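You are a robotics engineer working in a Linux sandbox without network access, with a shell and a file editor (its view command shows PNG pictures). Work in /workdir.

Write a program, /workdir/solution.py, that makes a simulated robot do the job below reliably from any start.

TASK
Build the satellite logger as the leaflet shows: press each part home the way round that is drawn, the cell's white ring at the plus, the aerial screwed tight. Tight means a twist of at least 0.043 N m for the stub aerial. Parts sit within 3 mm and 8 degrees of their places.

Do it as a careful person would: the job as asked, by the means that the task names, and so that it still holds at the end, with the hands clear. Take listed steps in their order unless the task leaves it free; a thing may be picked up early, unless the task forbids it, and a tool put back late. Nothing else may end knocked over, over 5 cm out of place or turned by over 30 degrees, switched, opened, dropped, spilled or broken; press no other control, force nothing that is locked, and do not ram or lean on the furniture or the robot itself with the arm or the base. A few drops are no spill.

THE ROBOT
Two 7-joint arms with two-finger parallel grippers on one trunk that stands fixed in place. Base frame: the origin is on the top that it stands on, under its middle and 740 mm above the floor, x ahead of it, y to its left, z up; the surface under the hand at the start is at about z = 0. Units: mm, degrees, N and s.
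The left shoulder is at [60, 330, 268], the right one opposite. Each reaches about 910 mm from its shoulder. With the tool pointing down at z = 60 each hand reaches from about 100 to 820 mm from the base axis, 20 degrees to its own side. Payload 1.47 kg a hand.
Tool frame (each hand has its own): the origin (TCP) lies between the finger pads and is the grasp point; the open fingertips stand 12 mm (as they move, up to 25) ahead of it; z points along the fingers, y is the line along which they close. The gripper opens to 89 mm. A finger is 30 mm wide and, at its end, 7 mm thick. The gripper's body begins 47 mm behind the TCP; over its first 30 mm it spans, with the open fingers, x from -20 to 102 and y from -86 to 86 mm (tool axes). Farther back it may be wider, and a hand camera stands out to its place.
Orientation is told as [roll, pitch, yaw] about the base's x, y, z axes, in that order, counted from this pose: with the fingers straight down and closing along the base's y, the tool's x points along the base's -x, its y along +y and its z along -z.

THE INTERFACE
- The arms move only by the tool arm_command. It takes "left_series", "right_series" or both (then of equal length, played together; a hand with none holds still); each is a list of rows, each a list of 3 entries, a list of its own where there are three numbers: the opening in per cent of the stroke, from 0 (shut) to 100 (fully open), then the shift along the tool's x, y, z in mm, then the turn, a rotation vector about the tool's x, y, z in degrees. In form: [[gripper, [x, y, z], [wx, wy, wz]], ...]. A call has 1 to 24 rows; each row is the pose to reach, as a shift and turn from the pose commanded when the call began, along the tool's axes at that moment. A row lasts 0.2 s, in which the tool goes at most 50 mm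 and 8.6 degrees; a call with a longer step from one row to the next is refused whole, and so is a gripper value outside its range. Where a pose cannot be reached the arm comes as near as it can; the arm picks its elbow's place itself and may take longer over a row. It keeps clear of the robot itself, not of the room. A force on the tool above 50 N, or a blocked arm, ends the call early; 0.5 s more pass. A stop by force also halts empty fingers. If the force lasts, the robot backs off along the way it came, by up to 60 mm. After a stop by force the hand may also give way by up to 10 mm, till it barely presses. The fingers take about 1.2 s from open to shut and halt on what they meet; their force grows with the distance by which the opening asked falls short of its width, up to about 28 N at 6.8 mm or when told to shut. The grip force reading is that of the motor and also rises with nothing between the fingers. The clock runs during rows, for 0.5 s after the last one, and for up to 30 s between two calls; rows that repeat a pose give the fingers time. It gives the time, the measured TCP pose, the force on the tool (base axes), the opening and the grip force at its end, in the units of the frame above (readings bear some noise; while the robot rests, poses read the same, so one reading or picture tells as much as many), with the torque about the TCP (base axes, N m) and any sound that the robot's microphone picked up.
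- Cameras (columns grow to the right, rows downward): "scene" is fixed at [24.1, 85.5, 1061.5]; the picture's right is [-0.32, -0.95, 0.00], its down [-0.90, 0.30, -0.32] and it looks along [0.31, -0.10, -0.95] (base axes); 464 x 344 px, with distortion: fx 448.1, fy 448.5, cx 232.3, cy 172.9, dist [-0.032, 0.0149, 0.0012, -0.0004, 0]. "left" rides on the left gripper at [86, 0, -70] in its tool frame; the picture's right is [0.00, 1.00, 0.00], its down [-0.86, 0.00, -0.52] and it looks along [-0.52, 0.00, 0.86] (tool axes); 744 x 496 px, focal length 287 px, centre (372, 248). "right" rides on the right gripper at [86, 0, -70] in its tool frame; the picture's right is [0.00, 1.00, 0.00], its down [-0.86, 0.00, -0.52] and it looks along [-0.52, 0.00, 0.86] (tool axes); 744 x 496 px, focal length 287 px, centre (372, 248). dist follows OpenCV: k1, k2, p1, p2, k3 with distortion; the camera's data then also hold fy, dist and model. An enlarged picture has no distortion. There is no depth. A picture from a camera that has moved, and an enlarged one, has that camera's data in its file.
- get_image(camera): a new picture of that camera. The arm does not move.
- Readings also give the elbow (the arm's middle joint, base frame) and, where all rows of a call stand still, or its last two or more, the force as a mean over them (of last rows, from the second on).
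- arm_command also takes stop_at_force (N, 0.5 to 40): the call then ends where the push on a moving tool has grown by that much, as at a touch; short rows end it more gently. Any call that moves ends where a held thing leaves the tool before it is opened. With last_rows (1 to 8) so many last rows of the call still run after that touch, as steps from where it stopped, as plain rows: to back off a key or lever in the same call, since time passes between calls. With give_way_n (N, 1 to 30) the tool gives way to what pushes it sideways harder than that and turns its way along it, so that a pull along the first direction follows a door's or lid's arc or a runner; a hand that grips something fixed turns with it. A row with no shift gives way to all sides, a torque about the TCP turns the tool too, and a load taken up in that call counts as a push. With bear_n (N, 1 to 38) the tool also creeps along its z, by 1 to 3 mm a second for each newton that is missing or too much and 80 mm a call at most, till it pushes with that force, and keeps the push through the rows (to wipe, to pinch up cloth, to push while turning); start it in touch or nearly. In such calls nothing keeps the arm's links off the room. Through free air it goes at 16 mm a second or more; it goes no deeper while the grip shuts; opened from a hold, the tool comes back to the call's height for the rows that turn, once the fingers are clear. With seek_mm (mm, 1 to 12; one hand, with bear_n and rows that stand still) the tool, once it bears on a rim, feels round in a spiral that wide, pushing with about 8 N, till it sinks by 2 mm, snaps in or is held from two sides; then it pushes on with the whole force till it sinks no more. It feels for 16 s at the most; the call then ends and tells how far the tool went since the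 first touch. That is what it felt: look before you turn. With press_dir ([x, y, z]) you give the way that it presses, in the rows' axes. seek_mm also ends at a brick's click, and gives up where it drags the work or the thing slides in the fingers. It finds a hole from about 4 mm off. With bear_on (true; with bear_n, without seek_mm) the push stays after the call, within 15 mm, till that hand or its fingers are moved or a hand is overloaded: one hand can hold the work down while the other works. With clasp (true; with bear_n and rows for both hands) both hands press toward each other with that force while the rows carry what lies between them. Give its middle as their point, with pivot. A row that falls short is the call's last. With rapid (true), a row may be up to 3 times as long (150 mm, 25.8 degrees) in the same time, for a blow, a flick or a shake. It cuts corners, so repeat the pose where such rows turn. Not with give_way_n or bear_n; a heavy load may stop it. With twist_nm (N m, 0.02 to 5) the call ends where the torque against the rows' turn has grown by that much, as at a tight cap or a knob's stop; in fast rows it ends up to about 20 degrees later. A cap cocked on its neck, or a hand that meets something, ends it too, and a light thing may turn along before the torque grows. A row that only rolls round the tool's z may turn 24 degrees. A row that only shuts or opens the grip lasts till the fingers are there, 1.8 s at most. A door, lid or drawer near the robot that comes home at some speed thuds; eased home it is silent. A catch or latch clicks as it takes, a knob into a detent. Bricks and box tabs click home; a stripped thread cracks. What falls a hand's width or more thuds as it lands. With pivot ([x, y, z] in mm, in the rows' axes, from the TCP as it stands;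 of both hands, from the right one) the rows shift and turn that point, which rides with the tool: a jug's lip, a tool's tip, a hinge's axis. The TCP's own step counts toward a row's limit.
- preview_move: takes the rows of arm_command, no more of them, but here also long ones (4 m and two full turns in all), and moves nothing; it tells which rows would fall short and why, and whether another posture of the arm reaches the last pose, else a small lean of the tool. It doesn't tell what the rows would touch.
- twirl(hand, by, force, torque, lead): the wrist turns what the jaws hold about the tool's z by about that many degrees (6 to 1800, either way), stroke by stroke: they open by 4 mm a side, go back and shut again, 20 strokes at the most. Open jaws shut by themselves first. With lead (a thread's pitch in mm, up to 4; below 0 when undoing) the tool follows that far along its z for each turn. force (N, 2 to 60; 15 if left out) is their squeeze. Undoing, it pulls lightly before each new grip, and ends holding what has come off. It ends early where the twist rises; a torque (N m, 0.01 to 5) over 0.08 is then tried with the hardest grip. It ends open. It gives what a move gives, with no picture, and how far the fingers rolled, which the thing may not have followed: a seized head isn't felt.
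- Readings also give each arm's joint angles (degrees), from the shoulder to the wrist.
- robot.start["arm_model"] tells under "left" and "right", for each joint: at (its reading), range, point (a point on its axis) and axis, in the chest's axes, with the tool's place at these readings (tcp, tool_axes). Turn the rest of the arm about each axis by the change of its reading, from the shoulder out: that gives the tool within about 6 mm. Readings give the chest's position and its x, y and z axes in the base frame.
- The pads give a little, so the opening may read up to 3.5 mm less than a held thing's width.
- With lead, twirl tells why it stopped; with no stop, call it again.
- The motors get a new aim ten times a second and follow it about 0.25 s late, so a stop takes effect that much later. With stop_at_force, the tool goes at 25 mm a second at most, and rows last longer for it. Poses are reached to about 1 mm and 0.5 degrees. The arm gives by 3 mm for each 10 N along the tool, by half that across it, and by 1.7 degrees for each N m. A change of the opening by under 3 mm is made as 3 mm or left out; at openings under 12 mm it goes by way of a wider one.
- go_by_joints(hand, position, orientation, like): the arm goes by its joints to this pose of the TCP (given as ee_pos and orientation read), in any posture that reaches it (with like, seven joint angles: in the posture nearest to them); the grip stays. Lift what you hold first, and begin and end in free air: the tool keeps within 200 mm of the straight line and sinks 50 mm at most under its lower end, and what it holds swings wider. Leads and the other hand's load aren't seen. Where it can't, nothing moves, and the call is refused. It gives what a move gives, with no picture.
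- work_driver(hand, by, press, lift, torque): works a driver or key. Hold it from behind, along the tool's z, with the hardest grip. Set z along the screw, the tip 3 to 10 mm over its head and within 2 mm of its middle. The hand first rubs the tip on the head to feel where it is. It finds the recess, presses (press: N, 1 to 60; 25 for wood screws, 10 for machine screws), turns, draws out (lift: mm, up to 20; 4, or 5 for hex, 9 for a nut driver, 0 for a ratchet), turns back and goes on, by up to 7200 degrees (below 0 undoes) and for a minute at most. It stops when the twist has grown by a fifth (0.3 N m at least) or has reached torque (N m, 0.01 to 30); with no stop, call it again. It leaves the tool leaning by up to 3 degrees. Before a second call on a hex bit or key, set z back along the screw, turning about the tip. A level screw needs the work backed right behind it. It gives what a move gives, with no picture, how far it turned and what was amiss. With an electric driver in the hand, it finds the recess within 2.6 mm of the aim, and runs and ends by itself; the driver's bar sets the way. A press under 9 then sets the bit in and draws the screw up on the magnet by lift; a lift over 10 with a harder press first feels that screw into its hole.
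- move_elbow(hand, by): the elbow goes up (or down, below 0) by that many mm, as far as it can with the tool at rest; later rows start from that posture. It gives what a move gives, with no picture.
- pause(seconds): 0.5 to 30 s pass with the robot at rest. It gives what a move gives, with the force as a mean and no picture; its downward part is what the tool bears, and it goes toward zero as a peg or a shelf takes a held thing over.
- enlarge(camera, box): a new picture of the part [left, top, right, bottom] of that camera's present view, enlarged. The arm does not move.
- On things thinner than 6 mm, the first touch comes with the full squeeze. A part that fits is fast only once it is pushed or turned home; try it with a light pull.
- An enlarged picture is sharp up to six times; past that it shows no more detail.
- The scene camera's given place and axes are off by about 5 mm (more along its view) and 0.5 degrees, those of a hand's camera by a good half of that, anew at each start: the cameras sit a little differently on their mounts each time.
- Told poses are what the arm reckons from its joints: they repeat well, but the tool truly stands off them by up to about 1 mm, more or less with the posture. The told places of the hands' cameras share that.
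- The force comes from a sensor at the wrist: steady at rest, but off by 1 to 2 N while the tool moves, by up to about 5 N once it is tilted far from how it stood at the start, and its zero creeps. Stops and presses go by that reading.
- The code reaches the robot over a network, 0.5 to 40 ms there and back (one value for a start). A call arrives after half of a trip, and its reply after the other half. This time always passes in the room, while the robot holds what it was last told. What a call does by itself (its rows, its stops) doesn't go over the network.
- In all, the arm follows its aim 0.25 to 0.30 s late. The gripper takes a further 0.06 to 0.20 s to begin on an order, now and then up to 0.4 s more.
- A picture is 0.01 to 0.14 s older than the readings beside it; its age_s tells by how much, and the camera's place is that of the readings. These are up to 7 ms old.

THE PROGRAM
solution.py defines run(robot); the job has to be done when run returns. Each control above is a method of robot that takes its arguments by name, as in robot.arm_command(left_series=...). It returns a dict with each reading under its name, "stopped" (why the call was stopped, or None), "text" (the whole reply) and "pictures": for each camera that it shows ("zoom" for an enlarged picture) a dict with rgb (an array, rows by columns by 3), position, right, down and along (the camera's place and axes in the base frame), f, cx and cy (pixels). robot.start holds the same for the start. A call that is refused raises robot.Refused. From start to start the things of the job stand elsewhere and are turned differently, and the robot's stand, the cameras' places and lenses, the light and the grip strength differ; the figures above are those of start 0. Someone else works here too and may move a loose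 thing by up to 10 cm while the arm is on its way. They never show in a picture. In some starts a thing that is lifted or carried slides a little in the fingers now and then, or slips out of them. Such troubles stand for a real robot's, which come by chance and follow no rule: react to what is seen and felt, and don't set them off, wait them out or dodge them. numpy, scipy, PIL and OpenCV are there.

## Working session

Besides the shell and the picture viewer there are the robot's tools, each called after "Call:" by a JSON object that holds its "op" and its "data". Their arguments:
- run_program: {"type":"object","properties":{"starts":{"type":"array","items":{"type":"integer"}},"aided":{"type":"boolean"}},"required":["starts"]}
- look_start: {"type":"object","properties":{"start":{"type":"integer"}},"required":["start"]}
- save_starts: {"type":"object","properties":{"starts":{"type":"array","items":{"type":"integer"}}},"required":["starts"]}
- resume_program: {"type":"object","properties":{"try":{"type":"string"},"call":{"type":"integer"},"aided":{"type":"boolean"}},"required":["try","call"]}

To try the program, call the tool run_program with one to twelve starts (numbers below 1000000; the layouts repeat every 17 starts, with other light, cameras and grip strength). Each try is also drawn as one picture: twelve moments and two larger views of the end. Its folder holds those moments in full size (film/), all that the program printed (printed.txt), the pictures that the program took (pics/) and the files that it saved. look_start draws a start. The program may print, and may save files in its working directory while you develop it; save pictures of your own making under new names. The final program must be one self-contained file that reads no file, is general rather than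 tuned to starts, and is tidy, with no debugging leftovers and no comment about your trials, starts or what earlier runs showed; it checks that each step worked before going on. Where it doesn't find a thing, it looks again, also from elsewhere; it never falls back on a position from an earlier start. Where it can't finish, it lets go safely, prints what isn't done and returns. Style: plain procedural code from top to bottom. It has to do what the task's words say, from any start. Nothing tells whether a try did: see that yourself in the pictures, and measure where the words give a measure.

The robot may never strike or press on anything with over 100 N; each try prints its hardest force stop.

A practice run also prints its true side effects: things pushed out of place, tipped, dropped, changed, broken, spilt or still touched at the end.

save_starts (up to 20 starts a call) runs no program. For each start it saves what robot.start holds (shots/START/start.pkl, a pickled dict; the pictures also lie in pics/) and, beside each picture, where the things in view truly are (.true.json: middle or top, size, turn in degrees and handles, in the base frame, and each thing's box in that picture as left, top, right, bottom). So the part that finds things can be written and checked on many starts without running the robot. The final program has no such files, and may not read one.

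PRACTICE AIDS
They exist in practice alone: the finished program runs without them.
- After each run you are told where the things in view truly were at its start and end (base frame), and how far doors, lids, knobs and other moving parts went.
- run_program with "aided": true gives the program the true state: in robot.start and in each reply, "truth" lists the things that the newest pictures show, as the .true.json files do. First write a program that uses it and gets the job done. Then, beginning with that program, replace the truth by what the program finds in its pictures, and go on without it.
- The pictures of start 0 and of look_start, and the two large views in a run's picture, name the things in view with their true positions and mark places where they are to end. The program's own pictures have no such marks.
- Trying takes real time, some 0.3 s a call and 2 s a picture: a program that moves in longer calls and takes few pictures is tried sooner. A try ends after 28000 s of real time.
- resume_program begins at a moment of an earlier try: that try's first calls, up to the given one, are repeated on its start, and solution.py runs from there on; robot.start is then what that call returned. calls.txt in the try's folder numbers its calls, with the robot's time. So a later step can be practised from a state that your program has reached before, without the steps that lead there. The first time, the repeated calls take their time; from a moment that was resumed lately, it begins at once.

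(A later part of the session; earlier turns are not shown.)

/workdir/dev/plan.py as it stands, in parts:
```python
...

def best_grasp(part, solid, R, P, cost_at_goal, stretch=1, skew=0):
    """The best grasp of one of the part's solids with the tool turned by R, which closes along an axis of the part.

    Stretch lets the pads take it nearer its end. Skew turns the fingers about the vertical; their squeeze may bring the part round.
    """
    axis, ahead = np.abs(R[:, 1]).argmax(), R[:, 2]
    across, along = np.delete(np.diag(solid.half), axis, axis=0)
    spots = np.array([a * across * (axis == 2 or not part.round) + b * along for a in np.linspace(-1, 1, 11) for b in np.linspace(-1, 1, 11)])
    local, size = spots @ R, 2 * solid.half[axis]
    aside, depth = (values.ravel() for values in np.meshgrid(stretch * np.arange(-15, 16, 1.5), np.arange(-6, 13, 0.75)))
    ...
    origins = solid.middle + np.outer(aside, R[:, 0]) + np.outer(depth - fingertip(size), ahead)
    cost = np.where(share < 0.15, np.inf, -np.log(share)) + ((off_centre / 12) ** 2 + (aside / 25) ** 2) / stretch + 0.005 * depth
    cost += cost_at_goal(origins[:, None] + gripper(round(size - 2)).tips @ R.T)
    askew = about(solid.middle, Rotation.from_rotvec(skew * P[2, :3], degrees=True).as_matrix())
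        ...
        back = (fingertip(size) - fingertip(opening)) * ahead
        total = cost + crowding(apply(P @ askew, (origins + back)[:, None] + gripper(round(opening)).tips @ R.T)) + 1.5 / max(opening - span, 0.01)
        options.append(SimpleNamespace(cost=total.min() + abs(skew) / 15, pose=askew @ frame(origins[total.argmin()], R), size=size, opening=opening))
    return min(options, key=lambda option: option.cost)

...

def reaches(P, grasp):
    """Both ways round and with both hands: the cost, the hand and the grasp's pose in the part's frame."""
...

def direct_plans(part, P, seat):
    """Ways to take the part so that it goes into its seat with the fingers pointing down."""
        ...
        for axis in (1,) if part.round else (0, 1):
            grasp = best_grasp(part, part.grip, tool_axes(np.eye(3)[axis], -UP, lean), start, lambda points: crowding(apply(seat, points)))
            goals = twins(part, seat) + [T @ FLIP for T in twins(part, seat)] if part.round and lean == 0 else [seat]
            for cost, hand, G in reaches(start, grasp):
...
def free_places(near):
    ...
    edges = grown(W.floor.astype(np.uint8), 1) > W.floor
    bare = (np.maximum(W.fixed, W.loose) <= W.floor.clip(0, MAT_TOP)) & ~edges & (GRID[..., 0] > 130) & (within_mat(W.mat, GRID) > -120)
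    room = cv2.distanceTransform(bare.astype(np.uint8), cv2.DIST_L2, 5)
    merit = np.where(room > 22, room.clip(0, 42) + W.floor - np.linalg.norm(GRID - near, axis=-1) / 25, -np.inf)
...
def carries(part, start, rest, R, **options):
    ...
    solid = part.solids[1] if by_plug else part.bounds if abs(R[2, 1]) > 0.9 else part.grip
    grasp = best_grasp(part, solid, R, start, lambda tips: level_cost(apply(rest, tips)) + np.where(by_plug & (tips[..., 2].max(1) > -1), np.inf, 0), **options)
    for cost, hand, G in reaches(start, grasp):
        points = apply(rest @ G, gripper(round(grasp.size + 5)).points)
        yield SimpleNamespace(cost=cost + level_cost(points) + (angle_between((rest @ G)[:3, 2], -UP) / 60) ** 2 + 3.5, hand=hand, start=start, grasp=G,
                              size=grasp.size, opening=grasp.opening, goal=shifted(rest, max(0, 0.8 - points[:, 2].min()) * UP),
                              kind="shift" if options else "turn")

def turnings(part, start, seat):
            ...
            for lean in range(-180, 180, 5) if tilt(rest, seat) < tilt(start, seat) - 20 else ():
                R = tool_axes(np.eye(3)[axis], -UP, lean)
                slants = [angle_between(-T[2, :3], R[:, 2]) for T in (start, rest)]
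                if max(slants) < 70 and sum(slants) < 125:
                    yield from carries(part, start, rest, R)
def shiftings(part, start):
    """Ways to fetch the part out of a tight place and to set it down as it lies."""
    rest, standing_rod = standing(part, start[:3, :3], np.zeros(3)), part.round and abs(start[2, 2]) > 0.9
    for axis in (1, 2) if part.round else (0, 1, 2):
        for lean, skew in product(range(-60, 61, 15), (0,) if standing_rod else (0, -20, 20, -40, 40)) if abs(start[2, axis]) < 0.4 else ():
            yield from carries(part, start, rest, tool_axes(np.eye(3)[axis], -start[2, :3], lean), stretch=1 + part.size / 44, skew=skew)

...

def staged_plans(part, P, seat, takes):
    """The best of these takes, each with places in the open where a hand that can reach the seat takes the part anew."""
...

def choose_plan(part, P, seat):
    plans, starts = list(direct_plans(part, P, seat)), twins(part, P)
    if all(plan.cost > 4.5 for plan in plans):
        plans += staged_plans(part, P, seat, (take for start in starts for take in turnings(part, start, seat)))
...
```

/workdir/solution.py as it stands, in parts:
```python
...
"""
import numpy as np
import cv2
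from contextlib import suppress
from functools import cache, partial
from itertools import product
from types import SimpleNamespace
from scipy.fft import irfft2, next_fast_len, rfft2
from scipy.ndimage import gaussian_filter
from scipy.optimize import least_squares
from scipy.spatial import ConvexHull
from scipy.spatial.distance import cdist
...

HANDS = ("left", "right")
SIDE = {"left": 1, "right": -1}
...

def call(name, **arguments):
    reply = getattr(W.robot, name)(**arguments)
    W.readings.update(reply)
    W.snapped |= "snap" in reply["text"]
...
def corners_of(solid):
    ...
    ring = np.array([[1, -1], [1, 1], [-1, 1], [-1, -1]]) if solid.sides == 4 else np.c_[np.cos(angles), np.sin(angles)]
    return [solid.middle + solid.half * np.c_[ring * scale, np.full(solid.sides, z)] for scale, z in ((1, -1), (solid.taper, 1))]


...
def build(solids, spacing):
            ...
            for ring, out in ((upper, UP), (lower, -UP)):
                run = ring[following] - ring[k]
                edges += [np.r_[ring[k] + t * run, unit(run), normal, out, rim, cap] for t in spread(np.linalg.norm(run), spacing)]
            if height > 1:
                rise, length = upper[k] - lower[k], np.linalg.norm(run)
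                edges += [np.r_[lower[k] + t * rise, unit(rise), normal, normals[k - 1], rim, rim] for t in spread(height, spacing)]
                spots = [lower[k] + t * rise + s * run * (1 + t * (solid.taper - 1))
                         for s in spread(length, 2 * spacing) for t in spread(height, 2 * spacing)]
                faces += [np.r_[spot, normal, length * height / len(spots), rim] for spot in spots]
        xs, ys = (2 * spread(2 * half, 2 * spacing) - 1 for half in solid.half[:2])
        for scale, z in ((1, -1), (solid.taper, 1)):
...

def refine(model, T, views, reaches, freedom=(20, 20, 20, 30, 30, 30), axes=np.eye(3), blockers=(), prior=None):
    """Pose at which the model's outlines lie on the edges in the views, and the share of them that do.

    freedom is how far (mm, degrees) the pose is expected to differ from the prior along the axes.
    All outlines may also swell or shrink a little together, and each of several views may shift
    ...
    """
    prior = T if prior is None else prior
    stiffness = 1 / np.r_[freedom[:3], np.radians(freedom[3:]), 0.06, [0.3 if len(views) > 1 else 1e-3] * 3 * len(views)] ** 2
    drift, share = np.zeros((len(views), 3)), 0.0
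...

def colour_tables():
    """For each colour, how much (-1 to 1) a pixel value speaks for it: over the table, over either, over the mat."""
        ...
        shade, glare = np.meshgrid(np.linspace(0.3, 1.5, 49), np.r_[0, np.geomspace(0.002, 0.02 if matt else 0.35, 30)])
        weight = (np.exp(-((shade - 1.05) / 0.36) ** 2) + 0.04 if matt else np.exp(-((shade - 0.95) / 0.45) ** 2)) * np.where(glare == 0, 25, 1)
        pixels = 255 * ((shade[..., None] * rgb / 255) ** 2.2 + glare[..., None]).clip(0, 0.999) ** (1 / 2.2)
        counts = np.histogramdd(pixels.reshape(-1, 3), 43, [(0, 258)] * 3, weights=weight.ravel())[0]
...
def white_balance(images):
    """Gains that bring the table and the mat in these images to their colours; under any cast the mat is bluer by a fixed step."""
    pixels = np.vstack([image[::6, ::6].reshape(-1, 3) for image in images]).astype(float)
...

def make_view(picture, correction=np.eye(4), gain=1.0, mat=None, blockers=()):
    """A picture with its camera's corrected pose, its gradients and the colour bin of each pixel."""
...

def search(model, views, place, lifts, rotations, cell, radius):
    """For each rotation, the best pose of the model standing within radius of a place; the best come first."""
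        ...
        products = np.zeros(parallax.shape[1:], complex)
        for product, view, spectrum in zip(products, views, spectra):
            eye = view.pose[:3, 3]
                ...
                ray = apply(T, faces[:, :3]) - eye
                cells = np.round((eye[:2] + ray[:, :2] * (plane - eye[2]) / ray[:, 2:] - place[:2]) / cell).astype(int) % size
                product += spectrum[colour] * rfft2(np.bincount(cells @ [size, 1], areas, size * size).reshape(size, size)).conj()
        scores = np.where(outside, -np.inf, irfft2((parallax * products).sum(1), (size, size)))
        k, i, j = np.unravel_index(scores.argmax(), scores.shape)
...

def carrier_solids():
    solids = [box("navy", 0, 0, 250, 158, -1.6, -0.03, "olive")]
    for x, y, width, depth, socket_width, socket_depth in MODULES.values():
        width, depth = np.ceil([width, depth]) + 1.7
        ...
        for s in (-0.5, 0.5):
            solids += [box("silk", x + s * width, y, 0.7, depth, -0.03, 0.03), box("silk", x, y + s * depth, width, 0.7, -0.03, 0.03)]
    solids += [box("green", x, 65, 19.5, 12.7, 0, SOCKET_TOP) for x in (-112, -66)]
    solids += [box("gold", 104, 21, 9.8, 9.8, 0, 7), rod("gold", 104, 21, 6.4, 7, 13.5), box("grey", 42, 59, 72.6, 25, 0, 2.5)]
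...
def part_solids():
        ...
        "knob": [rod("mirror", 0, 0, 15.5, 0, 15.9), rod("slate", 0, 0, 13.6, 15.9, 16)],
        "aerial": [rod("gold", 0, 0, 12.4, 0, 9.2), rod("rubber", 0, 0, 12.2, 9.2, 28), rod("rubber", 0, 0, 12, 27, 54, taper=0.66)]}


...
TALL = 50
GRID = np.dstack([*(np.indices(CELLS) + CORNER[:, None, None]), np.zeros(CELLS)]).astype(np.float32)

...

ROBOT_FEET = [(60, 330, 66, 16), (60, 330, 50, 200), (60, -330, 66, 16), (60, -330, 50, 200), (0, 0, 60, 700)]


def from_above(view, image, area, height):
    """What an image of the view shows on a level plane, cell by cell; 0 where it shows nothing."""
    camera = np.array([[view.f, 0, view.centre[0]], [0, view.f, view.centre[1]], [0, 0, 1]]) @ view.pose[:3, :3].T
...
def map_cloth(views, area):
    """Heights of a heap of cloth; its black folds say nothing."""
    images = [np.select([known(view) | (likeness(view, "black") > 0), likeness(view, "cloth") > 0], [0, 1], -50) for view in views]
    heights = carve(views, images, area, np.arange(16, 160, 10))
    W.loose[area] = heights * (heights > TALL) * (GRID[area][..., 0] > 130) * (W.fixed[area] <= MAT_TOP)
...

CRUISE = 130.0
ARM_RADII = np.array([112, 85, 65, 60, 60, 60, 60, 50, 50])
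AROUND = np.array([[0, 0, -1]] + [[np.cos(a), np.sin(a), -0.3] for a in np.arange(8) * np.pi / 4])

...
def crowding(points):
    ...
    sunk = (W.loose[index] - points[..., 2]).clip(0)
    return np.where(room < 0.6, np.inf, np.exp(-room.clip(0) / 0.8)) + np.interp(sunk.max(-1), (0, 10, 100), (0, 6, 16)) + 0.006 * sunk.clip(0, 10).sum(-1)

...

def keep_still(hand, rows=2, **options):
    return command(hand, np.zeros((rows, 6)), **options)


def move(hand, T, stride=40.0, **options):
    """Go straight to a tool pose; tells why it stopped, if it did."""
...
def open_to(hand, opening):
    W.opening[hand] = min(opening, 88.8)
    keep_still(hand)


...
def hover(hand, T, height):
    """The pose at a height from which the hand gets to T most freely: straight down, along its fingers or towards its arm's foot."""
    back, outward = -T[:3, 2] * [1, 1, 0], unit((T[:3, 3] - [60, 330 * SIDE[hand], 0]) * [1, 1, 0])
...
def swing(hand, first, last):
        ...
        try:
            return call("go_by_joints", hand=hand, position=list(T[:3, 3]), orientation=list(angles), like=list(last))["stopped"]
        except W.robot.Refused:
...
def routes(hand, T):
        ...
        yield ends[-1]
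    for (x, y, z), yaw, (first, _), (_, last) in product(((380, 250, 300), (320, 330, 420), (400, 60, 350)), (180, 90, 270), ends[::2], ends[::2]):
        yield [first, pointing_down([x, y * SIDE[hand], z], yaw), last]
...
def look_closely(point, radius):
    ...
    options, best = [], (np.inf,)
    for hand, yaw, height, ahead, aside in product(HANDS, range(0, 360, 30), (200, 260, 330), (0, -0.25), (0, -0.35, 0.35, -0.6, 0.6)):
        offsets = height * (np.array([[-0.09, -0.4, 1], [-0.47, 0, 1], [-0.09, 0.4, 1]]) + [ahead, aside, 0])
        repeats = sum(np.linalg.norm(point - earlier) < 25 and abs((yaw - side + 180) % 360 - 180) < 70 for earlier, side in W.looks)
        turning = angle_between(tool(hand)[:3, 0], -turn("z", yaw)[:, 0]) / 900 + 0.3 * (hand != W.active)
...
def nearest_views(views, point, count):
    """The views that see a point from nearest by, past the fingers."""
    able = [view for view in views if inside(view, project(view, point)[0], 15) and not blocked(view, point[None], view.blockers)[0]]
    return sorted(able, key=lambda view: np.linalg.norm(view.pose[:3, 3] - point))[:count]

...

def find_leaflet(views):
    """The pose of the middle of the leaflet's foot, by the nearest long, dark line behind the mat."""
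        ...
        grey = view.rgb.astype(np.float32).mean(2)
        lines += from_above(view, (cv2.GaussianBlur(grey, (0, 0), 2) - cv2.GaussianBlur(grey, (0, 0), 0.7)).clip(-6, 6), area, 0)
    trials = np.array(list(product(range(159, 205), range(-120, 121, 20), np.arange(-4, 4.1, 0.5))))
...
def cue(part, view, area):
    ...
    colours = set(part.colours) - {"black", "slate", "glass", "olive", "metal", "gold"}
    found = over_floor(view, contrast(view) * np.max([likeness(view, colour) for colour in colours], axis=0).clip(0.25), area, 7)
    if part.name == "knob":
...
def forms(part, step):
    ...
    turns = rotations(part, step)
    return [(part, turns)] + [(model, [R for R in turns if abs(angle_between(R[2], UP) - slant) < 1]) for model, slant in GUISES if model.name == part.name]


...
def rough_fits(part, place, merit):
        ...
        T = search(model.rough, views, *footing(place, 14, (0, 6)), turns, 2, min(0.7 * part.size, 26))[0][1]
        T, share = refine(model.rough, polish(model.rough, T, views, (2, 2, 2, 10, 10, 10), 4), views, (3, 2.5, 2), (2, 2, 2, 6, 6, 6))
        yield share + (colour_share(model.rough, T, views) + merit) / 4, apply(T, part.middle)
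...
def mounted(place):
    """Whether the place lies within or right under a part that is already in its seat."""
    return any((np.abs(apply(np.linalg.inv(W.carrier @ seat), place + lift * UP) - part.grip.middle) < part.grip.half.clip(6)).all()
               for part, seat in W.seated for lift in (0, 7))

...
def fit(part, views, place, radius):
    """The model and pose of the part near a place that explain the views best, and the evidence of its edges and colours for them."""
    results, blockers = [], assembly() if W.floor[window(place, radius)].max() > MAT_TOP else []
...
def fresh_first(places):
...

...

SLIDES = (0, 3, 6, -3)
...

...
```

```bash
cd /workdir; rm -rf dev_bak_044; cp -r dev dev_bak_044; cat > tmp/e49.py <<'E'
exec(open('/workdir/tmp/ed.py').read())
import re
def rename(f, func, old, new):
    p='/workdir/dev/'+f+'.py'; s=open(p).read(); a=s.index('def '+func+'('); b=s.find('\n\n\n',a); b=len(s) if b<0 else b
    body=''.join(x if x.startswith('"""') else re.sub(r'(?<![\w."])'+old+r'\b',new,x) for x in re.split(r'("""[\s\S]*?""")',s[a:b]))
    assert body!=s[a:b],(f,func,old); open(p,'w').write(s[:a]+body+s[b:])
# kin
rename('kin','shifted','shift','by')
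sub('kin','HANDS = ("left", "right")','\n# ---------------------------------------------------------------- poses and the arms\n\nHANDS = ("left", "right")')
sub('kin','''import numpy as np
import cv2
from contextlib import suppress
from functools import cache, partial
from itertools import product
from types import SimpleNamespace
''','''from contextlib import suppress
from functools import cache, partial
from itertools import product
from types import SimpleNamespace

import cv2
import numpy as np
''')
sub('kin','''def call(name, **arguments):
''','''def call(name, **arguments):
    """Use one of the robot's controls; keep its readings and note a snap that it heard."""
''')
# vis
sub('vis','''    return [solid.middle + solid.half * np.c_[ring * scale, np.full(solid.sides, z)] for scale, z in ((1, -1), (solid.taper, 1))]''',
'''    return [solid.middle + solid.half * np.c_[ring * scale, np.full(solid.sides, z)]
            for scale, z in ((1, -1), (solid.taper, 1))]''')
sub('vis','''                run = ring[following] - ring[k]
                edges += [np.r_[ring[k] + t * run, unit(run), normal, out, rim, cap] for t in spread(np.linalg.norm(run), spacing)]
            if height > 1:
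                rise, length = upper[k] - lower[k], np.linalg.norm(run)
                edges += [np.r_[lower[k] + t * rise, unit(rise), normal, normals[k - 1], rim, rim] for t in spread(height, spacing)]
                spots = [lower[k] + t * rise + s * run * (1 + t * (solid.taper - 1))
                         for s in spread(length, 2 * spacing) for t in spread(height, 2 * spacing)]
                faces += [np.r_[spot, normal, length * height / len(spots), rim] for spot in spots]
''','''                side = ring[following] - ring[k]
                length = np.linalg.norm(side)
                edges += [np.r_[ring[k] + t * side, unit(side), normal, out, rim, cap] for t in spread(length, spacing)]
            if height > 1:
                rise = upper[k] - lower[k]
                edges += [np.r_[lower[k] + t * rise, unit(rise), normal, normals[k - 1], rim, rim]
                          for t in spread(height, spacing)]
                points = [lower[k] + t * rise + s * side * (1 + t * (solid.taper - 1))
                          for s in spread(length, 2 * spacing) for t in spread(height, 2 * spacing)]
                faces += [np.r_[point, normal, length * height / len(points), rim] for point in points]
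''')
sub('vis','''        weight = (np.exp(-((shade - 1.05) / 0.36) ** 2) + 0.04 if matt else np.exp(-((shade - 0.95) / 0.45) ** 2)) * np.where(glare == 0, 25, 1)
''','''        weight = np.exp(-((shade - 1.05) / 0.36) ** 2) + 0.04 if matt else np.exp(-((shade - 0.95) / 0.45) ** 2)
        weight *= np.where(glare == 0, 25, 1)
''')
sub('vis','''"""Gains that bring the table and the mat in these images to their colours; under any cast the mat is bluer by a fixed step."""''',
'''"""Gains that bring the table and the mat to their colours; under any cast the mat is bluer by a fixed step."""''')
sub('vis','''        for product, view, spectrum in zip(products, views, spectra):''','''        for k, (view, spectrum) in enumerate(zip(views, spectra)):''')
sub('vis','''                cells = np.round((eye[:2] + ray[:, :2] * (plane - eye[2]) / ray[:, 2:] - place[:2]) / cell).astype(int) % size
                product += spectrum[colour] * rfft2(np.bincount(cells @ [size, 1], areas, size * size).reshape(size, size)).conj()
''','''                index = np.round((eye[:2] + ray[:, :2] * (plane - eye[2]) / ray[:, 2:] - place[:2]) / cell).astype(int)
                template = np.bincount(index % size @ [size, 1], areas, size * size).reshape(size, size)
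                products[k] += spectrum[colour] * rfft2(template).conj()
''')
rename('vis','search','rotations','turns'); rename('vis','search','lift','height')
rename('vis','hidden','enter','first'); rename('vis','refine','width','tolerance'); rename('vis','colour_tables','other','dark')
rename('vis','make_view','spots','points')
sub('vis',', blockers=(), prior=None):',', blockers=()):')
sub('vis','is expected to differ from the prior along the axes.','is expected to differ from T along the axes.')
sub('vis','    prior = T if prior is None else prior\n','    prior = T\n')
# models
sub('models','''            solids += [box("silk", x + s * width, y, 0.7, depth, -0.03, 0.03), box("silk", x, y + s * depth, width, 0.7, -0.03, 0.03)]''',
'''            solids += [box("silk", x + s * width, y, 0.7, depth, -0.03, 0.03),
                       box("silk", x, y + s * depth, width, 0.7, -0.03, 0.03)]''')
sub('models','''rod("rubber", 0, 0, 12.2, 9.2, 28), rod(''','''rod("rubber", 0, 0, 12.2, 9.2, 28),
                   rod(''')
sub('models','''def carrier_solids():
''','''def carrier_solids():
    """The carrier board with its sockets and their printed frames, the aerial's post and the cell's holder."""
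''')
# world
sub('world','''    images = [np.select([known(view) | (likeness(view, "black") > 0), likeness(view, "cloth") > 0], [0, 1], -50) for view in views]''',
'''    images = [np.select([known(view) | (likeness(view, "black") > 0), likeness(view, "cloth") > 0], [0, 1], -50)
              for view in views]''')
sub('world','''


ROBOT_FEET = [(60, 330, 66, 16), (60, 330, 50, 200), (60, -330, 66, 16), (60, -330, 50, 200), (0, 0, 60, 700)]
''','\n')
sub('world','''GRID = np.dstack''','''# The robot's feet and trunk: x, y, radius and height.
ROBOT_FEET = [(60, 330, 66, 16), (60, 330, 50, 200), (60, -330, 66, 16), (60, -330, 50, 200), (0, 0, 60, 700)]
GRID = np.dstack''')
# mot
sub('mot','''    return np.where(room < 0.6, np.inf, np.exp(-room.clip(0) / 0.8)) + np.interp(sunk.max(-1), (0, 10, 100), (0, 6, 16)) + 0.006 * sunk.clip(0, 10).sum(-1)''',
'''    in_loose = np.interp(sunk.max(-1), (0, 10, 100), (0, 6, 16)) + 0.006 * sunk.clip(0, 10).sum(-1)
    return np.where(room < 0.6, np.inf, np.exp(-room.clip(0) / 0.8)) + in_loose''')
sub('mot','''"""The pose at a height from which the hand gets to T most freely: straight down, along its fingers or towards its arm's foot."""''',
'''"""The pose at a height from which the hand gets to T most freely: straight down, along its fingers or inwards."""''')
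sub('mot','''            return call("go_by_joints", hand=hand, position=list(T[:3, 3]), orientation=list(angles), like=list(last))["stopped"]''',
'''            reply = call("go_by_joints", hand=hand, position=list(T[:3, 3]), orientation=list(angles), like=list(last))
            return reply["stopped"]''')
sub('mot','''    for (x, y, z), yaw, (first, _), (_, last) in product(((380, 250, 300), (320, 330, 420), (400, 60, 350)), (180, 90, 270), ends[::2], ends[::2]):''',
'''    for (x, y, z), yaw, (first, _), (_, last) in product(OPEN_PLACES, (180, 90, 270), ends[::2], ends[::2]):''')
sub('mot','''CRUISE = 130.0
''','''CRUISE = 130.0
OPEN_PLACES = ((380, 250, 300), (320, 330, 420), (400, 60, 350))
''')
sub('mot','''def keep_still(hand, rows=2, **options):
    return command(hand, np.zeros((rows, 6)), **options)


''','')
sub('mot','    keep_still(hand)\n','    command(hand, np.zeros((2, 6)))\n')
# plan
sub('plan','''    Stretch lets the pads take it nearer its end. Skew turns the fingers about the vertical; their squeeze may bring the part round.''',
'''    Stretch lets the pads take it nearer its end.
    Skew turns the fingers about the vertical; their squeeze may bring the part round.''')
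sub('plan','''    spots = np.array([a * across * (axis == 2 or not part.round) + b * along for a in np.linspace(-1, 1, 11) for b in np.linspace(-1, 1, 11)])
''','''    across = across * (axis == 2 or not part.round)
    spots = np.array([a * across + b * along for a, b in product(np.linspace(-1, 1, 11), repeat=2)])
''')
rename('plan','best_grasp','spots','points')
sub('plan','''    cost = np.where(share < 0.15, np.inf, -np.log(share)) + ((off_centre / 12) ** 2 + (aside / 25) ** 2) / stretch + 0.005 * depth
    cost += cost_at_goal(''','''    cost = np.where(share < 0.15, np.inf, -np.log(share)) + ((off_centre / 12) ** 2 + (aside / 25) ** 2) / stretch
    cost += 0.005 * depth + cost_at_goal(''')
sub('plan','''        total = cost + crowding(apply(P @ askew, (origins + back)[:, None] + gripper(round(opening)).tips @ R.T)) + 1.5 / max(opening - span, 0.01)
        options.append(SimpleNamespace(cost=total.min() + abs(skew) / 15, pose=askew @ frame(origins[total.argmin()], R), size=size, opening=opening))
''','''        tips = (origins + back)[:, None] + gripper(round(opening)).tips @ R.T
        total = cost + crowding(apply(P @ askew, tips)) + 1.5 / max(opening - span, 0.01) + abs(skew) / 15
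        pose = askew @ frame(origins[total.argmin()], R)
        options.append(SimpleNamespace(cost=total.min(), pose=pose, size=size, opening=opening))
''')
sub('plan','''            grasp = best_grasp(part, part.grip, tool_axes(np.eye(3)[axis], -UP, lean), start, lambda points: crowding(apply(seat, points)))
''','''            R = tool_axes(np.eye(3)[axis], -UP, lean)
            grasp = best_grasp(part, part.grip, R, start, lambda tips: crowding(apply(seat, tips)))
''')
sub('plan','''    bare = (np.maximum(W.fixed, W.loose) <= W.floor.clip(0, MAT_TOP)) & ~edges & (GRID[..., 0] > 130) & (within_mat(W.mat, GRID) > -120)
''','''    handy = (GRID[..., 0] > 130) & (within_mat(W.mat, GRID) > -120)
    bare = (np.maximum(W.fixed, W.loose) <= W.floor.clip(0, MAT_TOP)) & ~edges & handy
''')
sub('plan','''    grasp = best_grasp(part, solid, R, start, lambda tips: level_cost(apply(rest, tips)) + np.where(by_plug & (tips[..., 2].max(1) > -1), np.inf, 0), **options)
''','''
    def cost_at_rest(tips):
        return level_cost(apply(rest, tips)) + np.where(by_plug & (tips[..., 2].max(1) > -1), np.inf, 0)

    grasp = best_grasp(part, solid, R, start, cost_at_rest, **options)
''')
sub('plan','''        yield SimpleNamespace(cost=cost + level_cost(points) + (angle_between((rest @ G)[:3, 2], -UP) / 60) ** 2 + 3.5, hand=hand, start=start, grasp=G,
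                              size=grasp.size, opening=grasp.opening, goal=shifted(rest, max(0, 0.8 - points[:, 2].min()) * UP),
                              kind="shift" if options else "turn")''','''        cost += level_cost(points) + (angle_between((rest @ G)[:3, 2], -UP) / 60) ** 2 + 3.5
        yield SimpleNamespace(cost=cost, hand=hand, start=start, grasp=G, size=grasp.size, opening=grasp.opening,
                              goal=shifted(rest, max(0, 0.8 - points[:, 2].min()) * UP), kind="shift" if options else "turn")''')
sub('plan','''    rest, standing_rod = standing(part, start[:3, :3], np.zeros(3)), part.round and abs(start[2, 2]) > 0.9
''','''    rest = standing(part, start[:3, :3], np.zeros(3))
    skews = (0,) if part.round and abs(start[2, 2]) > 0.9 else (0, -20, 20, -40, 40)
''')
sub('plan','''(0,) if standing_rod else (0, -20, 20, -40, 40)) if''','''skews) if''')
sub('plan','''            yield from carries(part, start, rest, tool_axes(np.eye(3)[axis], -start[2, :3], lean), stretch=1 + part.size / 44, skew=skew)''',
'''            R = tool_axes(np.eye(3)[axis], -start[2, :3], lean)
            yield from carries(part, start, rest, R, stretch=1 + part.size / 44, skew=skew)''')
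s=open('/workdir/dev/plan.py').read().replace('staged_plans(part, P,','staged_plans(P,'); open('/workdir/dev/plan.py','w').write(s)
sub('plan','''def choose_plan(part, P, seat):
''','''def choose_plan(part, P, seat):
    """The cheapest next move for a part in the pose P: into its seat, a turn nearer upright, or a shift into the open."""
''')
# eye
sub('eye','''    for hand, yaw, height, ahead, aside in product(HANDS, range(0, 360, 30), (200, 260, 330), (0, -0.25), (0, -0.35, 0.35, -0.6, 0.6)):
''','''    yaws, heights, aheads, asides = range(0, 360, 30), (200, 260, 330), (0, -0.25), (0, -0.35, 0.35, -0.6, 0.6)
    earlier = [side for place, side in W.looks if np.linalg.norm(point - place) < 25]
    for hand, yaw, height, ahead, aside in product(HANDS, yaws, heights, aheads, asides):
''')
sub('eye','''        repeats = sum(np.linalg.norm(point - earlier) < 25 and abs((yaw - side + 180) % 360 - 180) < 70 for earlier, side in W.looks)''',
'''        repeats = sum(abs((yaw - side + 180) % 360 - 180) < 70 for side in earlier)''')
sub('eye','''    able = [view for view in views if inside(view, project(view, point)[0], 15) and not''','''    able = [view for view in views
            if inside(view, project(view, point)[0], 15) and not''')
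sub('eye','''        lines += from_above(view, (cv2.GaussianBlur(grey, (0, 0), 2) - cv2.GaussianBlur(grey, (0, 0), 0.7)).clip(-6, 6), area, 0)''',
'''        darkness = cv2.GaussianBlur(grey, (0, 0), 2) - cv2.GaussianBlur(grey, (0, 0), 0.7)
        lines += from_above(view, darkness.clip(-6, 6), area, 0)''')
rename('eye','find_leaflet','spots','points')
# find
sub('find','''    found = over_floor(view, contrast(view) * np.max([likeness(view, colour) for colour in colours], axis=0).clip(0.25), area, 7)''',
'''    coloured = np.max([likeness(view, colour) for colour in colours], axis=0).clip(0.25)
    found = over_floor(view, contrast(view) * coloured, area, 7)''')
sub('find','''< 1]) for model, slant in GUISES if model.name == part.name]''','''< 1])
                              for model, slant in GUISES if model.name == part.name]''')
sub('find','''        T, share = refine(model.rough, polish(model.rough, T, views, (2, 2, 2, 10, 10, 10), 4), views, (3, 2.5, 2), (2, 2, 2, 6, 6, 6))''',
'''        T = polish(model.rough, T, views, (2, 2, 2, 10, 10, 10), 4)
        T, share = refine(model.rough, T, views, (3, 2.5, 2), (2, 2, 2, 6, 6, 6))''')
sub('find','''    return any((np.abs(apply(np.linalg.inv(W.carrier @ seat), place + lift * UP) - part.grip.middle) < part.grip.half.clip(6)).all()
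               for part, seat in W.seated for lift in (0, 7))''','''    return any((np.abs(apply(np.linalg.inv(W.carrier @ seat), point) - part.grip.middle) < part.grip.half.clip(6)).all()
               for part, seat in W.seated for point in (place, place + 7 * UP))''')
sub('find','''"""The model and pose of the part near a place that explain the views best, and the evidence of its edges and colours for them."""''',
'''"""The model and pose of the part near a place that explain the views best, and how well its edges and colours show."""''')
sub('find','''    ranks = [rank + 3.5 * sum(np.linalg.norm((place - earlier)[:2]) < 15 for earlier, _ in W.looks) for rank, place in enumerate(places)]
    return [places[index] for index in np.argsort(ranks)]''','''    looks = [sum(np.linalg.norm((place - earlier)[:2]) < 15 for earlier, _ in W.looks) for place in places]
    return [places[index] for index in np.argsort(np.arange(len(places)) + 3.5 * np.array(looks))]''')
sub('find','''"""Where the part was last or seems to be, then what new surveys suggest; each with how far off it may be and the doubt allowed."""''',
'''"""Where the part was last or seems to be, then what new surveys suggest; each with its radius and the doubt allowed."""''')
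# job
sub('job','''(1.5, 1.5, 0.5, 1, 1, 2), blockers=assembly(CARRIER_ROUGH))''','''(1.5, 1.5, 0.5, 1, 1, 2),
                      blockers=assembly(CARRIER_ROUGH))''')
sub('job','''    P, share = max((refine(part, shifted(goal, lift * UP), [view], (2, 1.5, 1, 0.6, 0.6), (0.4, 0.4, 4, 2, 2, 2)) for lift in (0, 2.5, 5, 7.5)),
                   key=lambda result: result[1])''','''    P, share = max((refine(part, shifted(goal, gap * UP), [view], (2, 1.5, 1, 0.6, 0.6), (0.4, 0.4, 4, 2, 2, 2))
                    for gap in (0, 2.5, 5, 7.5)), key=lambda result: result[1])''')
sub('job','def enter(part, plan, held, seat, entry):','def enter(part, plan, held, entry):')
sub('job','enter(part, plan, held, seat, entry)','enter(part, plan, held, entry)')
sub('job','''def set_down(part, plan, held):
''','''def set_down(part, plan, held):
    """Put the part where the plan has it rest, and let go of it."""
''')
sub('job','''def run(robot):
''','''def run(robot):
    """Take the leaflet's steps in their order, and leave the hands clear."""
''')
sub('job','''SLIDES = (0, 3, 6, -3)
SWINGS = (0, -4, 4, -10, 10, -17, 17)
SEARCH = ((0, 0), (0, 0), (1.3, 0), (-1.3, 0), (0, 1.3), (0, -1.3), (2.6, 0), (-2.6, 0), (0, 0))
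''','''# How a part may have slid (mm) and swung (degrees) in the fingers, and the aims (mm) at a seat, one after the other.
SLIDES = (0, 3, 6, -3)
SWINGS = (0, -4, 4, -10, 10, -17, 17)
SEARCH = ((0, 0), (0, 0), (1.3, 0), (-1.3, 0), (0, 1.3), (0, -1.3), (2.6, 0), (-2.6, 0), (0, 0))
''')
rename('plan','direct_plans','reaches','approaches') ; rename('plan','carries','reaches','approaches'); sub('plan','def reaches(','def approaches(')
E
python3 tmp/e49.py && python3 tmp/final.py && python3 tmp/unused.py | grep -v "^{"; awk 'length>128' solution.py | wc -l; python3 - <<'E'
import numpy as np
def L(d):
    g={}
    for n in ('kin','vis','models','world','mot','plan','eye','find'): exec(open(f'/workdir/{d}/{n}.py').read(),g)
    return g
a,b=L('dev_bak_044'),L('dev')
print(all(np.allclose(a['PARTS'][n].edges,b['PARTS'][n].edges) and np.allclose(a['PARTS'][n].faces,b['PARTS'][n].faces) for n in a['PARTS']), all(np.allclose(a['TABLES'][n],b['TABLES'][n]) for n in a['TABLES']))
E
time tmp/par.sh tmp/p9.py > tmp/p9_new.txt; python3 - <<'E'
for a,b in zip(open('/workdir/tmp/p9_old.txt'),open('/workdir/tmp/p9_new.txt')):
    A,B=a.split(),b.split()
    print(A[0],[(x,y) for x,y in zip(A,B) if x!=y] if len(A)==len(B) else b)
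E
tmp/par.sh tmp/g1.py rf cell
```

```text
  no doc frame
box shadows {'width'}
carrier_solids shadows {'width'}
module_solids shadows {'width'}
0
True True
0 [('chaS7', 'chaS10')]
1 []
2 [('conS7', 'conS8')]
3 [('con:2(ov2.8)', 'con:3(ov2.8)'), ('radS5', 'radS6')]
4 []
5 []
6 []
7 [('conS6', 'conS7')]
8 [('terS16', 'terS17'), ('memS6', 'memS7'), ('encT14', 'encT15')]
9 [('recS5', 'recS6'), ('mem:2(ov2.3)', 'memS4'), ('encT11', 'encT12')]
10 []
11 [('chaS6', 'chaS7')]
12 []
13 [('radS5', 'radS6'), ('chaS9', 'chaS10'), ('encT15', 'encT16')]
14 [('conS6', 'conS7'), ('radS5', 'radS6')]
15 [('chaS6', 'chaS7')]
16 []
0 
1 
2 
3 
4 
5 
6 
7 
8 
9 
10 
11 
12 
13 
14 
15 
16 
real	3m50.906s
user	6m25.381s
sys	0m12.207s
```

```bash
cd /workdir; python3 tmp/final.py; python3 -c "import solution; print(solution.run.__doc__)"; grep -nE "log\(|dump|truth|open\(" solution.py | grep -v "np.log" | head; cp solution.py tmp/final_v1.py; rm -rf dev_bak_045; cp -r dev dev_bak_045
```

```text
Take the leaflet's steps in their order, and leave the hands clear.
```

Call:
{"op": "run_program", "data": {"starts": [1003,1004,1005,1006,1007,1008]}}

```text
start 1003: the program ran to its end; ended at 1525 s after 975 calls; force stops 0; side effects: none; picture: runs/045_start1003/film.png
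truly, at the start (base frame, mm): carrier board middle [308.0, -68.0, 29.0], turned -90.0 degrees; logger controller middle [189.0, 85.0, 6.0], turned 179.0 degrees; logger display middle [253.0, 177.0, 18.0], turned -90.0 degrees; satellite receiver middle [202.0, 298.0, 16.0], turned -24.0 degrees; motion sensor middle [333.0, 107.0, 18.0], turned -90.0 degrees; memory module middle [149.0, -5.0, 6.0], turned -66.0 degrees; radio module middle [272.0, 291.0, 15.0], turned 1.0 degrees; charging module middle [363.0, -449.0, 14.0], turned 110.0 degrees; menu encoder middle [206.0, -354.0, 16.0], turned 129.0 degrees; screw terminal middle [447.0, -217.0, 15.0], turned -85.0 degrees; screw terminal middle [232.0, -256.0, 15.0], turned 12.0 degrees; menu knob middle [278.0, -327.0, 16.0], turned 32.0 degrees; stub aerial middle [323.0, -383.0, 36.0], turned -90.0 degrees; logger cell middle [367.0, -337.0, 17.0], turned -177.0 degrees; logger work board middle [338.0, -68.0, 9.0], turned -90.0 degrees; leaflet middle [608.0, -62.0, 133.0], turned -89.0 degrees
truly, at the end (base frame, mm): carrier board middle [308.0, -68.0, 29.0], turned -90.0 degrees; logger controller middle [335.0, 14.0, 40.0], turned -90.0 degrees; logger display middle [270.0, -46.0, 39.0], turned -90.0 degrees; satellite receiver middle [332.0, -38.0, 43.0], turned -90.0 degrees; motion sensor middle [322.0, -88.0, 39.0], turned -90.0 degrees; memory module middle [266.0, 14.0, 40.0], turned -90.0 degrees; radio module middle [316.0, -134.0, 40.0], turned -90.0 degrees; charging module middle [264.0, -150.0, 40.0], turned -90.0 degrees; menu encoder middle [268.0, -100.0, 49.0], turned -90.0 degrees; screw terminal middle [374.0, 44.0, 44.0], turned -90.0 degrees; screw terminal middle [374.0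, -2.0, 44.0], turned -90.0 degrees; menu knob middle [268.0, -100.0, 62.0], turned 94.0 degrees; stub aerial middle [330.0, -172.0, 66.0], turned -150.0 degrees; logger cell middle [368.0, -110.0, 44.0], turned -90.0 degrees; logger work board middle [338.0, -68.0, 9.0], turned -90.0 degrees; leaflet middle [608.0, -62.0, 133.0], turned -89.0 degrees

start 1004: the program ran to its end; ended at 1493 s after 742 calls; force stops 0; side effects: none; picture: runs/045_start1004/film.png
truly, at the start (base frame, mm): carrier board middle [308.0, 32.0, 29.0], turned -90.0 degrees; logger controller middle [326.0, 398.0, 14.0], turned -155.0 degrees; logger display middle [253.0, 277.0, 18.0], turned -90.0 degrees; satellite receiver middle [170.0, 130.0, 8.0], turned 47.0 degrees; motion sensor middle [333.0, 207.0, 18.0], turned -90.0 degrees; memory module middle [208.0, 199.0, 14.0], turned 90.0 degrees; radio module middle [382.0, 295.0, 15.0], turned 144.0 degrees; charging module middle [177.0, -79.0, 6.0], turned -143.0 degrees; menu encoder middle [314.0, -249.0, 16.0], turned -91.0 degrees; screw terminal middle [476.0, -66.0, 15.0], turned -60.0 degrees; screw terminal middle [206.0, -294.0, 15.0], turned 121.0 degrees; menu knob middle [388.0, -286.0, 16.0], turned 94.0 degrees; stub aerial middle [323.0, -283.0, 36.0], turned -90.0 degrees; logger cell middle [441.0, -208.0, 17.0], turned -98.0 degrees; logger work board middle [338.0, 32.0, 9.0], turned -90.0 degrees; leaflet middle [620.0, 123.0, 133.0], turned -90.0 degrees
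truly, at the end (base frame, mm): carrier board middle [308.0, 32.0, 29.0], turned -90.0 degrees; logger controller middle [326.0, 398.0, 14.0], turned -155.0 degrees; logger display middle [253.0, 277.0, 18.0], turned -90.0 degrees; satellite receiver middle [170.0, 130.0, 8.0], turned 47.0 degrees; motion sensor middle [333.0, 207.0, 18.0], turned -90.0 degrees; memory module middle [207.0, 199.0, 14.0], turned 90.0 degrees; radio module middle [382.0, 295.0, 15.0], turned 144.0 degrees; charging module middle [177.0, -79.0, 6.0], turned -143.0 degrees; menu encoder middle [314.0, -249.0, 16.0], turned -91.0 degrees; screw terminal middle [374.0, 144.0, 44.0], turned -90.0 degrees; screw terminal middle [374.0, 98.0, 44.0], turned -90.0 degrees; menu knob middle [388.0, -286.0, 16.0], turned 94.0 degrees; stub aerial middle [323.0, -283.0, 36.0], turned -90.0 degrees; logger cell middle [368.0, -10.0, 44.0], turned -91.0 degrees; logger work board middle [338.0, 32.0, 9.0], turned -90.0 degrees; leaflet middle [620.0, 123.0, 133.0], turned -90.0 degrees
terminal: the fingers did not close on it; trying again
Stopped: the receiver is nowhere to be seen. Not done: receiver, controller, radio, sensor, display, memory, charger, encoder, knob, aerial

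start 1005: the program ran to its end; ended at 1743 s after 1080 calls; force stops 0; side effects: none; picture: runs/045_start1005/film.png
truly, at the start (base frame, mm): carrier board middle [347.0, 23.0, 29.0], turned 7.0 degrees; logger display middle [253.0, 277.0, 18.0], turned -90.0 degrees; satellite receiver middle [179.0, 352.0, 8.0], turned 63.0 degrees; motion sensor middle [333.0, 207.0, 18.0], turned -90.0 degrees; memory module middle [381.0, 303.0, 14.0], turned 110.0 degrees; radio module middle [356.0, 367.0, 14.0], turned -145.0 degrees; charging module middle [167.0, -316.0, 6.0], turned 34.0 degrees; screw terminal middle [380.0, 161.0, 15.0], turned -121.0 degrees; screw terminal middle [377.0, -264.0, 15.0], turned -13.0 degrees; stub aerial middle [323.0, -283.0, 36.0], turned -90.0 degrees; logger cell middle [394.0, -193.0, 21.0], turned -90.0 degrees; leaflet middle [621.0, 18.0, 133.0], turned -89.0 degrees; logger work board middle [338.0, 32.0, 9.0], turned -90.0 degrees
truly, at the end (base frame, mm): carrier board middle [347.0, 23.0, 29.0], turned 7.0 degrees; logger controller middle [262.0, 39.0, 40.0], turned 7.0 degrees; logger display middle [330.0, -17.0, 39.0], turned 7.0 degrees; satellite receiver middle [315.0, 43.0, 43.0], turned 7.0 degrees; motion sensor middle [365.0, 39.0, 39.0], turned 7.0 degrees; memory module middle [271.0, -29.0, 40.0], turned 7.0 degrees; radio module middle [412.0, 39.0, 40.0], turned 7.0 degrees; charging module middle [434.0, -11.0, 40.0], turned 7.0 degrees; menu encoder middle [384.0, -13.0, 49.0], turned 7.0 degrees; screw terminal middle [274.0, 80.0, 44.0], turned 7.0 degrees; screw terminal middle [228.0, 75.0, 44.0], turned 7.0 degrees; menu knob middle [384.0, -13.0, 62.0],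 turned -179.0 degrees; stub aerial middle [448.0, 57.0, 66.0], turned -144.0 degrees; logger cell middle [382.0, 88.0, 44.0], turned 7.0 degrees; leaflet middle [621.0, 18.0, 133.0], turned -89.0 degrees; logger work board middle [338.0, 32.0, 9.0], turned -90.0 degrees

start 1006: the program ran to its end; ended at 1566 s after 1001 calls; force stops 2, the hardest at 50 N; side effects: none; picture: runs/045_start1006/film.png
truly, at the start (base frame, mm): carrier board middle [326.0, -60.0, 29.0], turned 100.0 degrees; logger controller middle [341.0, 212.0, 14.0], turned -130.0 degrees; logger display middle [253.0, 177.0, 18.0], turned -90.0 degrees; satellite receiver middle [333.0, 303.0, 16.0], turned -164.0 degrees; motion sensor middle [333.0, 107.0, 18.0], turned -90.0 degrees; memory module middle [160.0, 138.0, 6.0], turned 26.0 degrees; radio module middle [204.0, 235.0, 15.0], turned -87.0 degrees; charging module middle [418.0, -374.0, 14.0], turned -159.0 degrees; menu encoder middle [371.0, -381.0, 16.0], turned 6.0 degrees; screw terminal middle [427.0, -245.0, 15.0], turned 140.0 degrees; screw terminal middle [217.0, -445.0, 15.0], turned 2.0 degrees; menu knob middle [325.0, -351.0, 16.0], turned 166.0 degrees; stub aerial middle [323.0, -383.0, 36.0], turned -90.0 degrees; logger cell middle [348.0, -305.0, 17.0], turned -54.0 degrees; leaflet middle [608.0, -143.0, 133.0], turned -90.0 degrees; logger work board middle [338.0, -68.0, 9.0], turned -90.0 degrees
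truly, at the end (base frame, mm): carrier board middle [326.0, -60.0, 29.0], turned 100.0 degrees; logger controller middle [314.0, -145.0, 40.0], turned 100.0 degrees; logger display middle [367.0, -75.0, 39.0], turned 100.0 degrees; satellite receiver middle [308.0, -94.0, 42.0], turned 100.0 degrees; motion sensor middle [309.0, -43.0, 39.0], turned 100.0 degrees; memory module middle [382.0, -134.0, 40.0], turned 100.0 degrees; radio module middle [307.0, 4.0, 40.0], turned 100.0 degrees; charging module middle [356.0, 28.0, 40.0], turned 100.0 degrees; menu encoder middle [360.0, -22.0, 49.0], turned 100.0 degrees; screw terminal middle [272.0, -136.0, 44.0], turned 100.0 degrees; screw terminal middle [280.0, -182.0, 44.0], turned 100.0 degrees; menu knob middle [360.0, -22.0, 62.0], turned 88.0 degrees; stub aerial middle [287.0, 39.0, 66.0], turned -110.0 degrees; logger cell middle [260.0, -29.0, 44.0], turned 100.0 degrees; logger work board middle [338.0, -68.0, 9.0], turned -90.0 degrees; leaflet middle [608.0, -143.0, 133.0], turned -90.0 degrees
controller: the fingers met something; trying again

start 1007: the program ran to its end; ended at 2061 s after 1227 calls; force stops 0; side effects: none; picture: runs/045_start1007/film.png
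truly, at the start (base frame, mm): carrier board middle [358.0, -22.0, 29.0], turned 176.0 degrees; logger display middle [253.0, 177.0, 18.0], turned -90.0 degrees; satellite receiver middle [211.0, 120.0, 16.0], turned -166.0 degrees; motion sensor middle [333.0, 107.0, 18.0], turned -90.0 degrees; memory module middle [385.0, 263.0, 14.0], turned -47.0 degrees; radio module middle [280.0, 299.0, 15.0], turned 48.0 degrees; charging module middle [146.0, -132.0, 6.0], turned -149.0 degrees; menu encoder middle [148.0, -182.0, 13.0], turned -178.0 degrees; screw terminal middle [454.0, -236.0, 15.0], turned 121.0 degrees; screw terminal middle [259.0, -375.0, 15.0], turned 66.0 degrees; menu knob middle [225.0, -448.0, 16.0], turned 32.0 degrees; stub aerial middle [323.0, -383.0, 36.0], turned -90.0 degrees; logger cell middle [394.0, -293.0, 21.0], turned -90.0 degrees; logger work board middle [338.0, -68.0, 9.0], turned -90.0 degrees; leaflet middle [619.0, -78.0, 133.0], turned -89.0 degrees
truly, at the end (base frame, mm): carrier board middle [358.0, -22.0, 29.0], turned 176.0 degrees; logger controller middle [438.0, -54.0, 40.0], turned 176.0 degrees; logger display middle [383.0, 14.0, 39.0], turned 176.0 degrees; satellite receiver middle [387.0, -48.0, 43.0], turned 176.0 degrees; motion sensor middle [337.0, -35.0, 39.0], turned 176.0 degrees; memory module middle [443.0, 14.0, 40.0], turned 176.0 degrees; radio module middle [292.0, -26.0, 40.0], turned 176.0 degrees; charging module middle [279.0, 27.0, 40.0], turned 175.0 degrees; menu encoder middle [329.0, 20.0, 49.0], turned 176.0 degrees; screw terminal middle [466.0, -95.0, 44.0], turned 176.0 degrees; screw terminal middle [420.0, -92.0, 44.0], turned 176.0 degrees; menu knob middle [329.0, 20.0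, 62.0], turned 120.0 degrees; stub aerial middle [253.0, -37.0, 66.0], turned -34.0 degrees; logger cell middle [312.0, -79.0, 44.0], turned 176.0 degrees; logger work board middle [338.0, -68.0, 9.0], turned -90.0 degrees; leaflet middle [619.0, -78.0, 133.0], turned -89.0 degrees
terminal: the arm did not get through; trying again
terminal: the arm did not get through; trying again
controller: the hand did not get to its place; trying again
memory: the arm did not get through; trying again

start 1008: the program ran to its end; ended at 1619 s after 992 calls; force stops 0; side effects: none; picture: runs/045_start1008/film.png
truly, at the start (base frame, mm): carrier board middle [308.0, -68.0, 29.0], turned -90.0 degrees; logger controller middle [203.0, 105.0, 14.0], turned -132.0 degrees; logger display middle [253.0, 177.0, 18.0], turned -90.0 degrees; satellite receiver middle [227.0, 299.0, 16.0], turned 109.0 degrees; motion sensor middle [333.0, 107.0, 18.0], turned -90.0 degrees; memory module middle [119.0, -40.0, 6.0], turned -125.0 degrees; radio module middle [292.0, 253.0, 15.0], turned -172.0 degrees; charging module middle [428.0, -346.0, 14.0], turned -104.0 degrees; menu encoder middle [218.0, -269.0, 16.0], turned 162.0 degrees; screw terminal middle [474.0, -93.0, 15.0], turned 126.0 degrees; screw terminal middle [245.0, -329.0, 15.0], turned 92.0 degrees; menu knob middle [402.0, -385.0, 16.0], turned -36.0 degrees; stub aerial middle [323.0, -383.0, 36.0], turned -90.0 degrees; logger cell middle [394.0, -293.0, 21.0], turned -90.0 degrees; logger work board middle [338.0, -68.0, 9.0], turned -90.0 degrees; leaflet middle [613.0, -20.0, 133.0], turned -93.0 degrees
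truly, at the end (base frame, mm): carrier board middle [308.0, -68.0, 29.0], turned -90.0 degrees; logger controller middle [335.0, 14.0, 40.0], turned -90.0 degrees; logger display middle [270.0, -46.0, 39.0], turned -90.0 degrees; satellite receiver middle [332.0, -39.0, 43.0], turned -90.0 degrees; motion sensor middle [322.0, -88.0, 40.0], turned -90.0 degrees; memory module middle [266.0, 14.0, 40.0], turned -90.0 degrees; radio module middle [316.0, -134.0, 40.0], turned -90.0 degrees; charging module middle [264.0, -150.0, 40.0], turned -90.0 degrees; menu encoder middle [268.0, -100.0, 49.0], turned -90.0 degrees; screw terminal middle [374.0, 44.0, 44.0], turned -90.0 degrees; screw terminal middle [374.0, -2.0, 44.0], turned -90.0 degrees; menu knob middle [268.0, -100.0, 62.0], turned 143.0 degrees; stub aerial middle [330.0, -172.0, 66.0], turned -149.0 degrees; logger cell middle [368.0, -110.0, 44.0], turned -91.0 degrees; logger work board middle [338.0, -68.0, 9.0], turned -90.0 degrees; leaflet middle [613.0, -20.0, 133.0], turned -93.0 degrees
```

```bash
cd /workdir; ls runs/045_start1004; ls runs/045_start1004/pics | wc -l; ls runs/045_start1004/pics | sed -n '1,8p;$p'; f=$(ls runs/045_start1004/pics/*.json | sed -n 30p); cat $f; echo; head -3 runs/045_start1004/calls.txt; grep -n -iE "stop|force" runs/045_start1006/calls.txt | head; cat runs/045_start1006/printed.txt
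```

```text
calls.txt
film
film.png
pics
printed.txt
solution.py
348
000_left.json
000_left.png
000_right.json
000_right.png
000_scene.json
000_scene.png
001_scene.json
001_scene.png
799_zoom.png
{"position": [374.3, 60.0, 157.4], "right": [-1.0, -0.0057, -0.004], "down": [-0.007, 0.8589, 0.5121], "along": [0.0006, 0.5121, -0.8589], "f": 719.6, "cx": 395.8, "cy": 170.3, "age_s": 0.124}
1 0.0 s get_image
2 3.5 s go_by_joints
3 6.1 s arm_command
controller: the fingers met something; trying again
```

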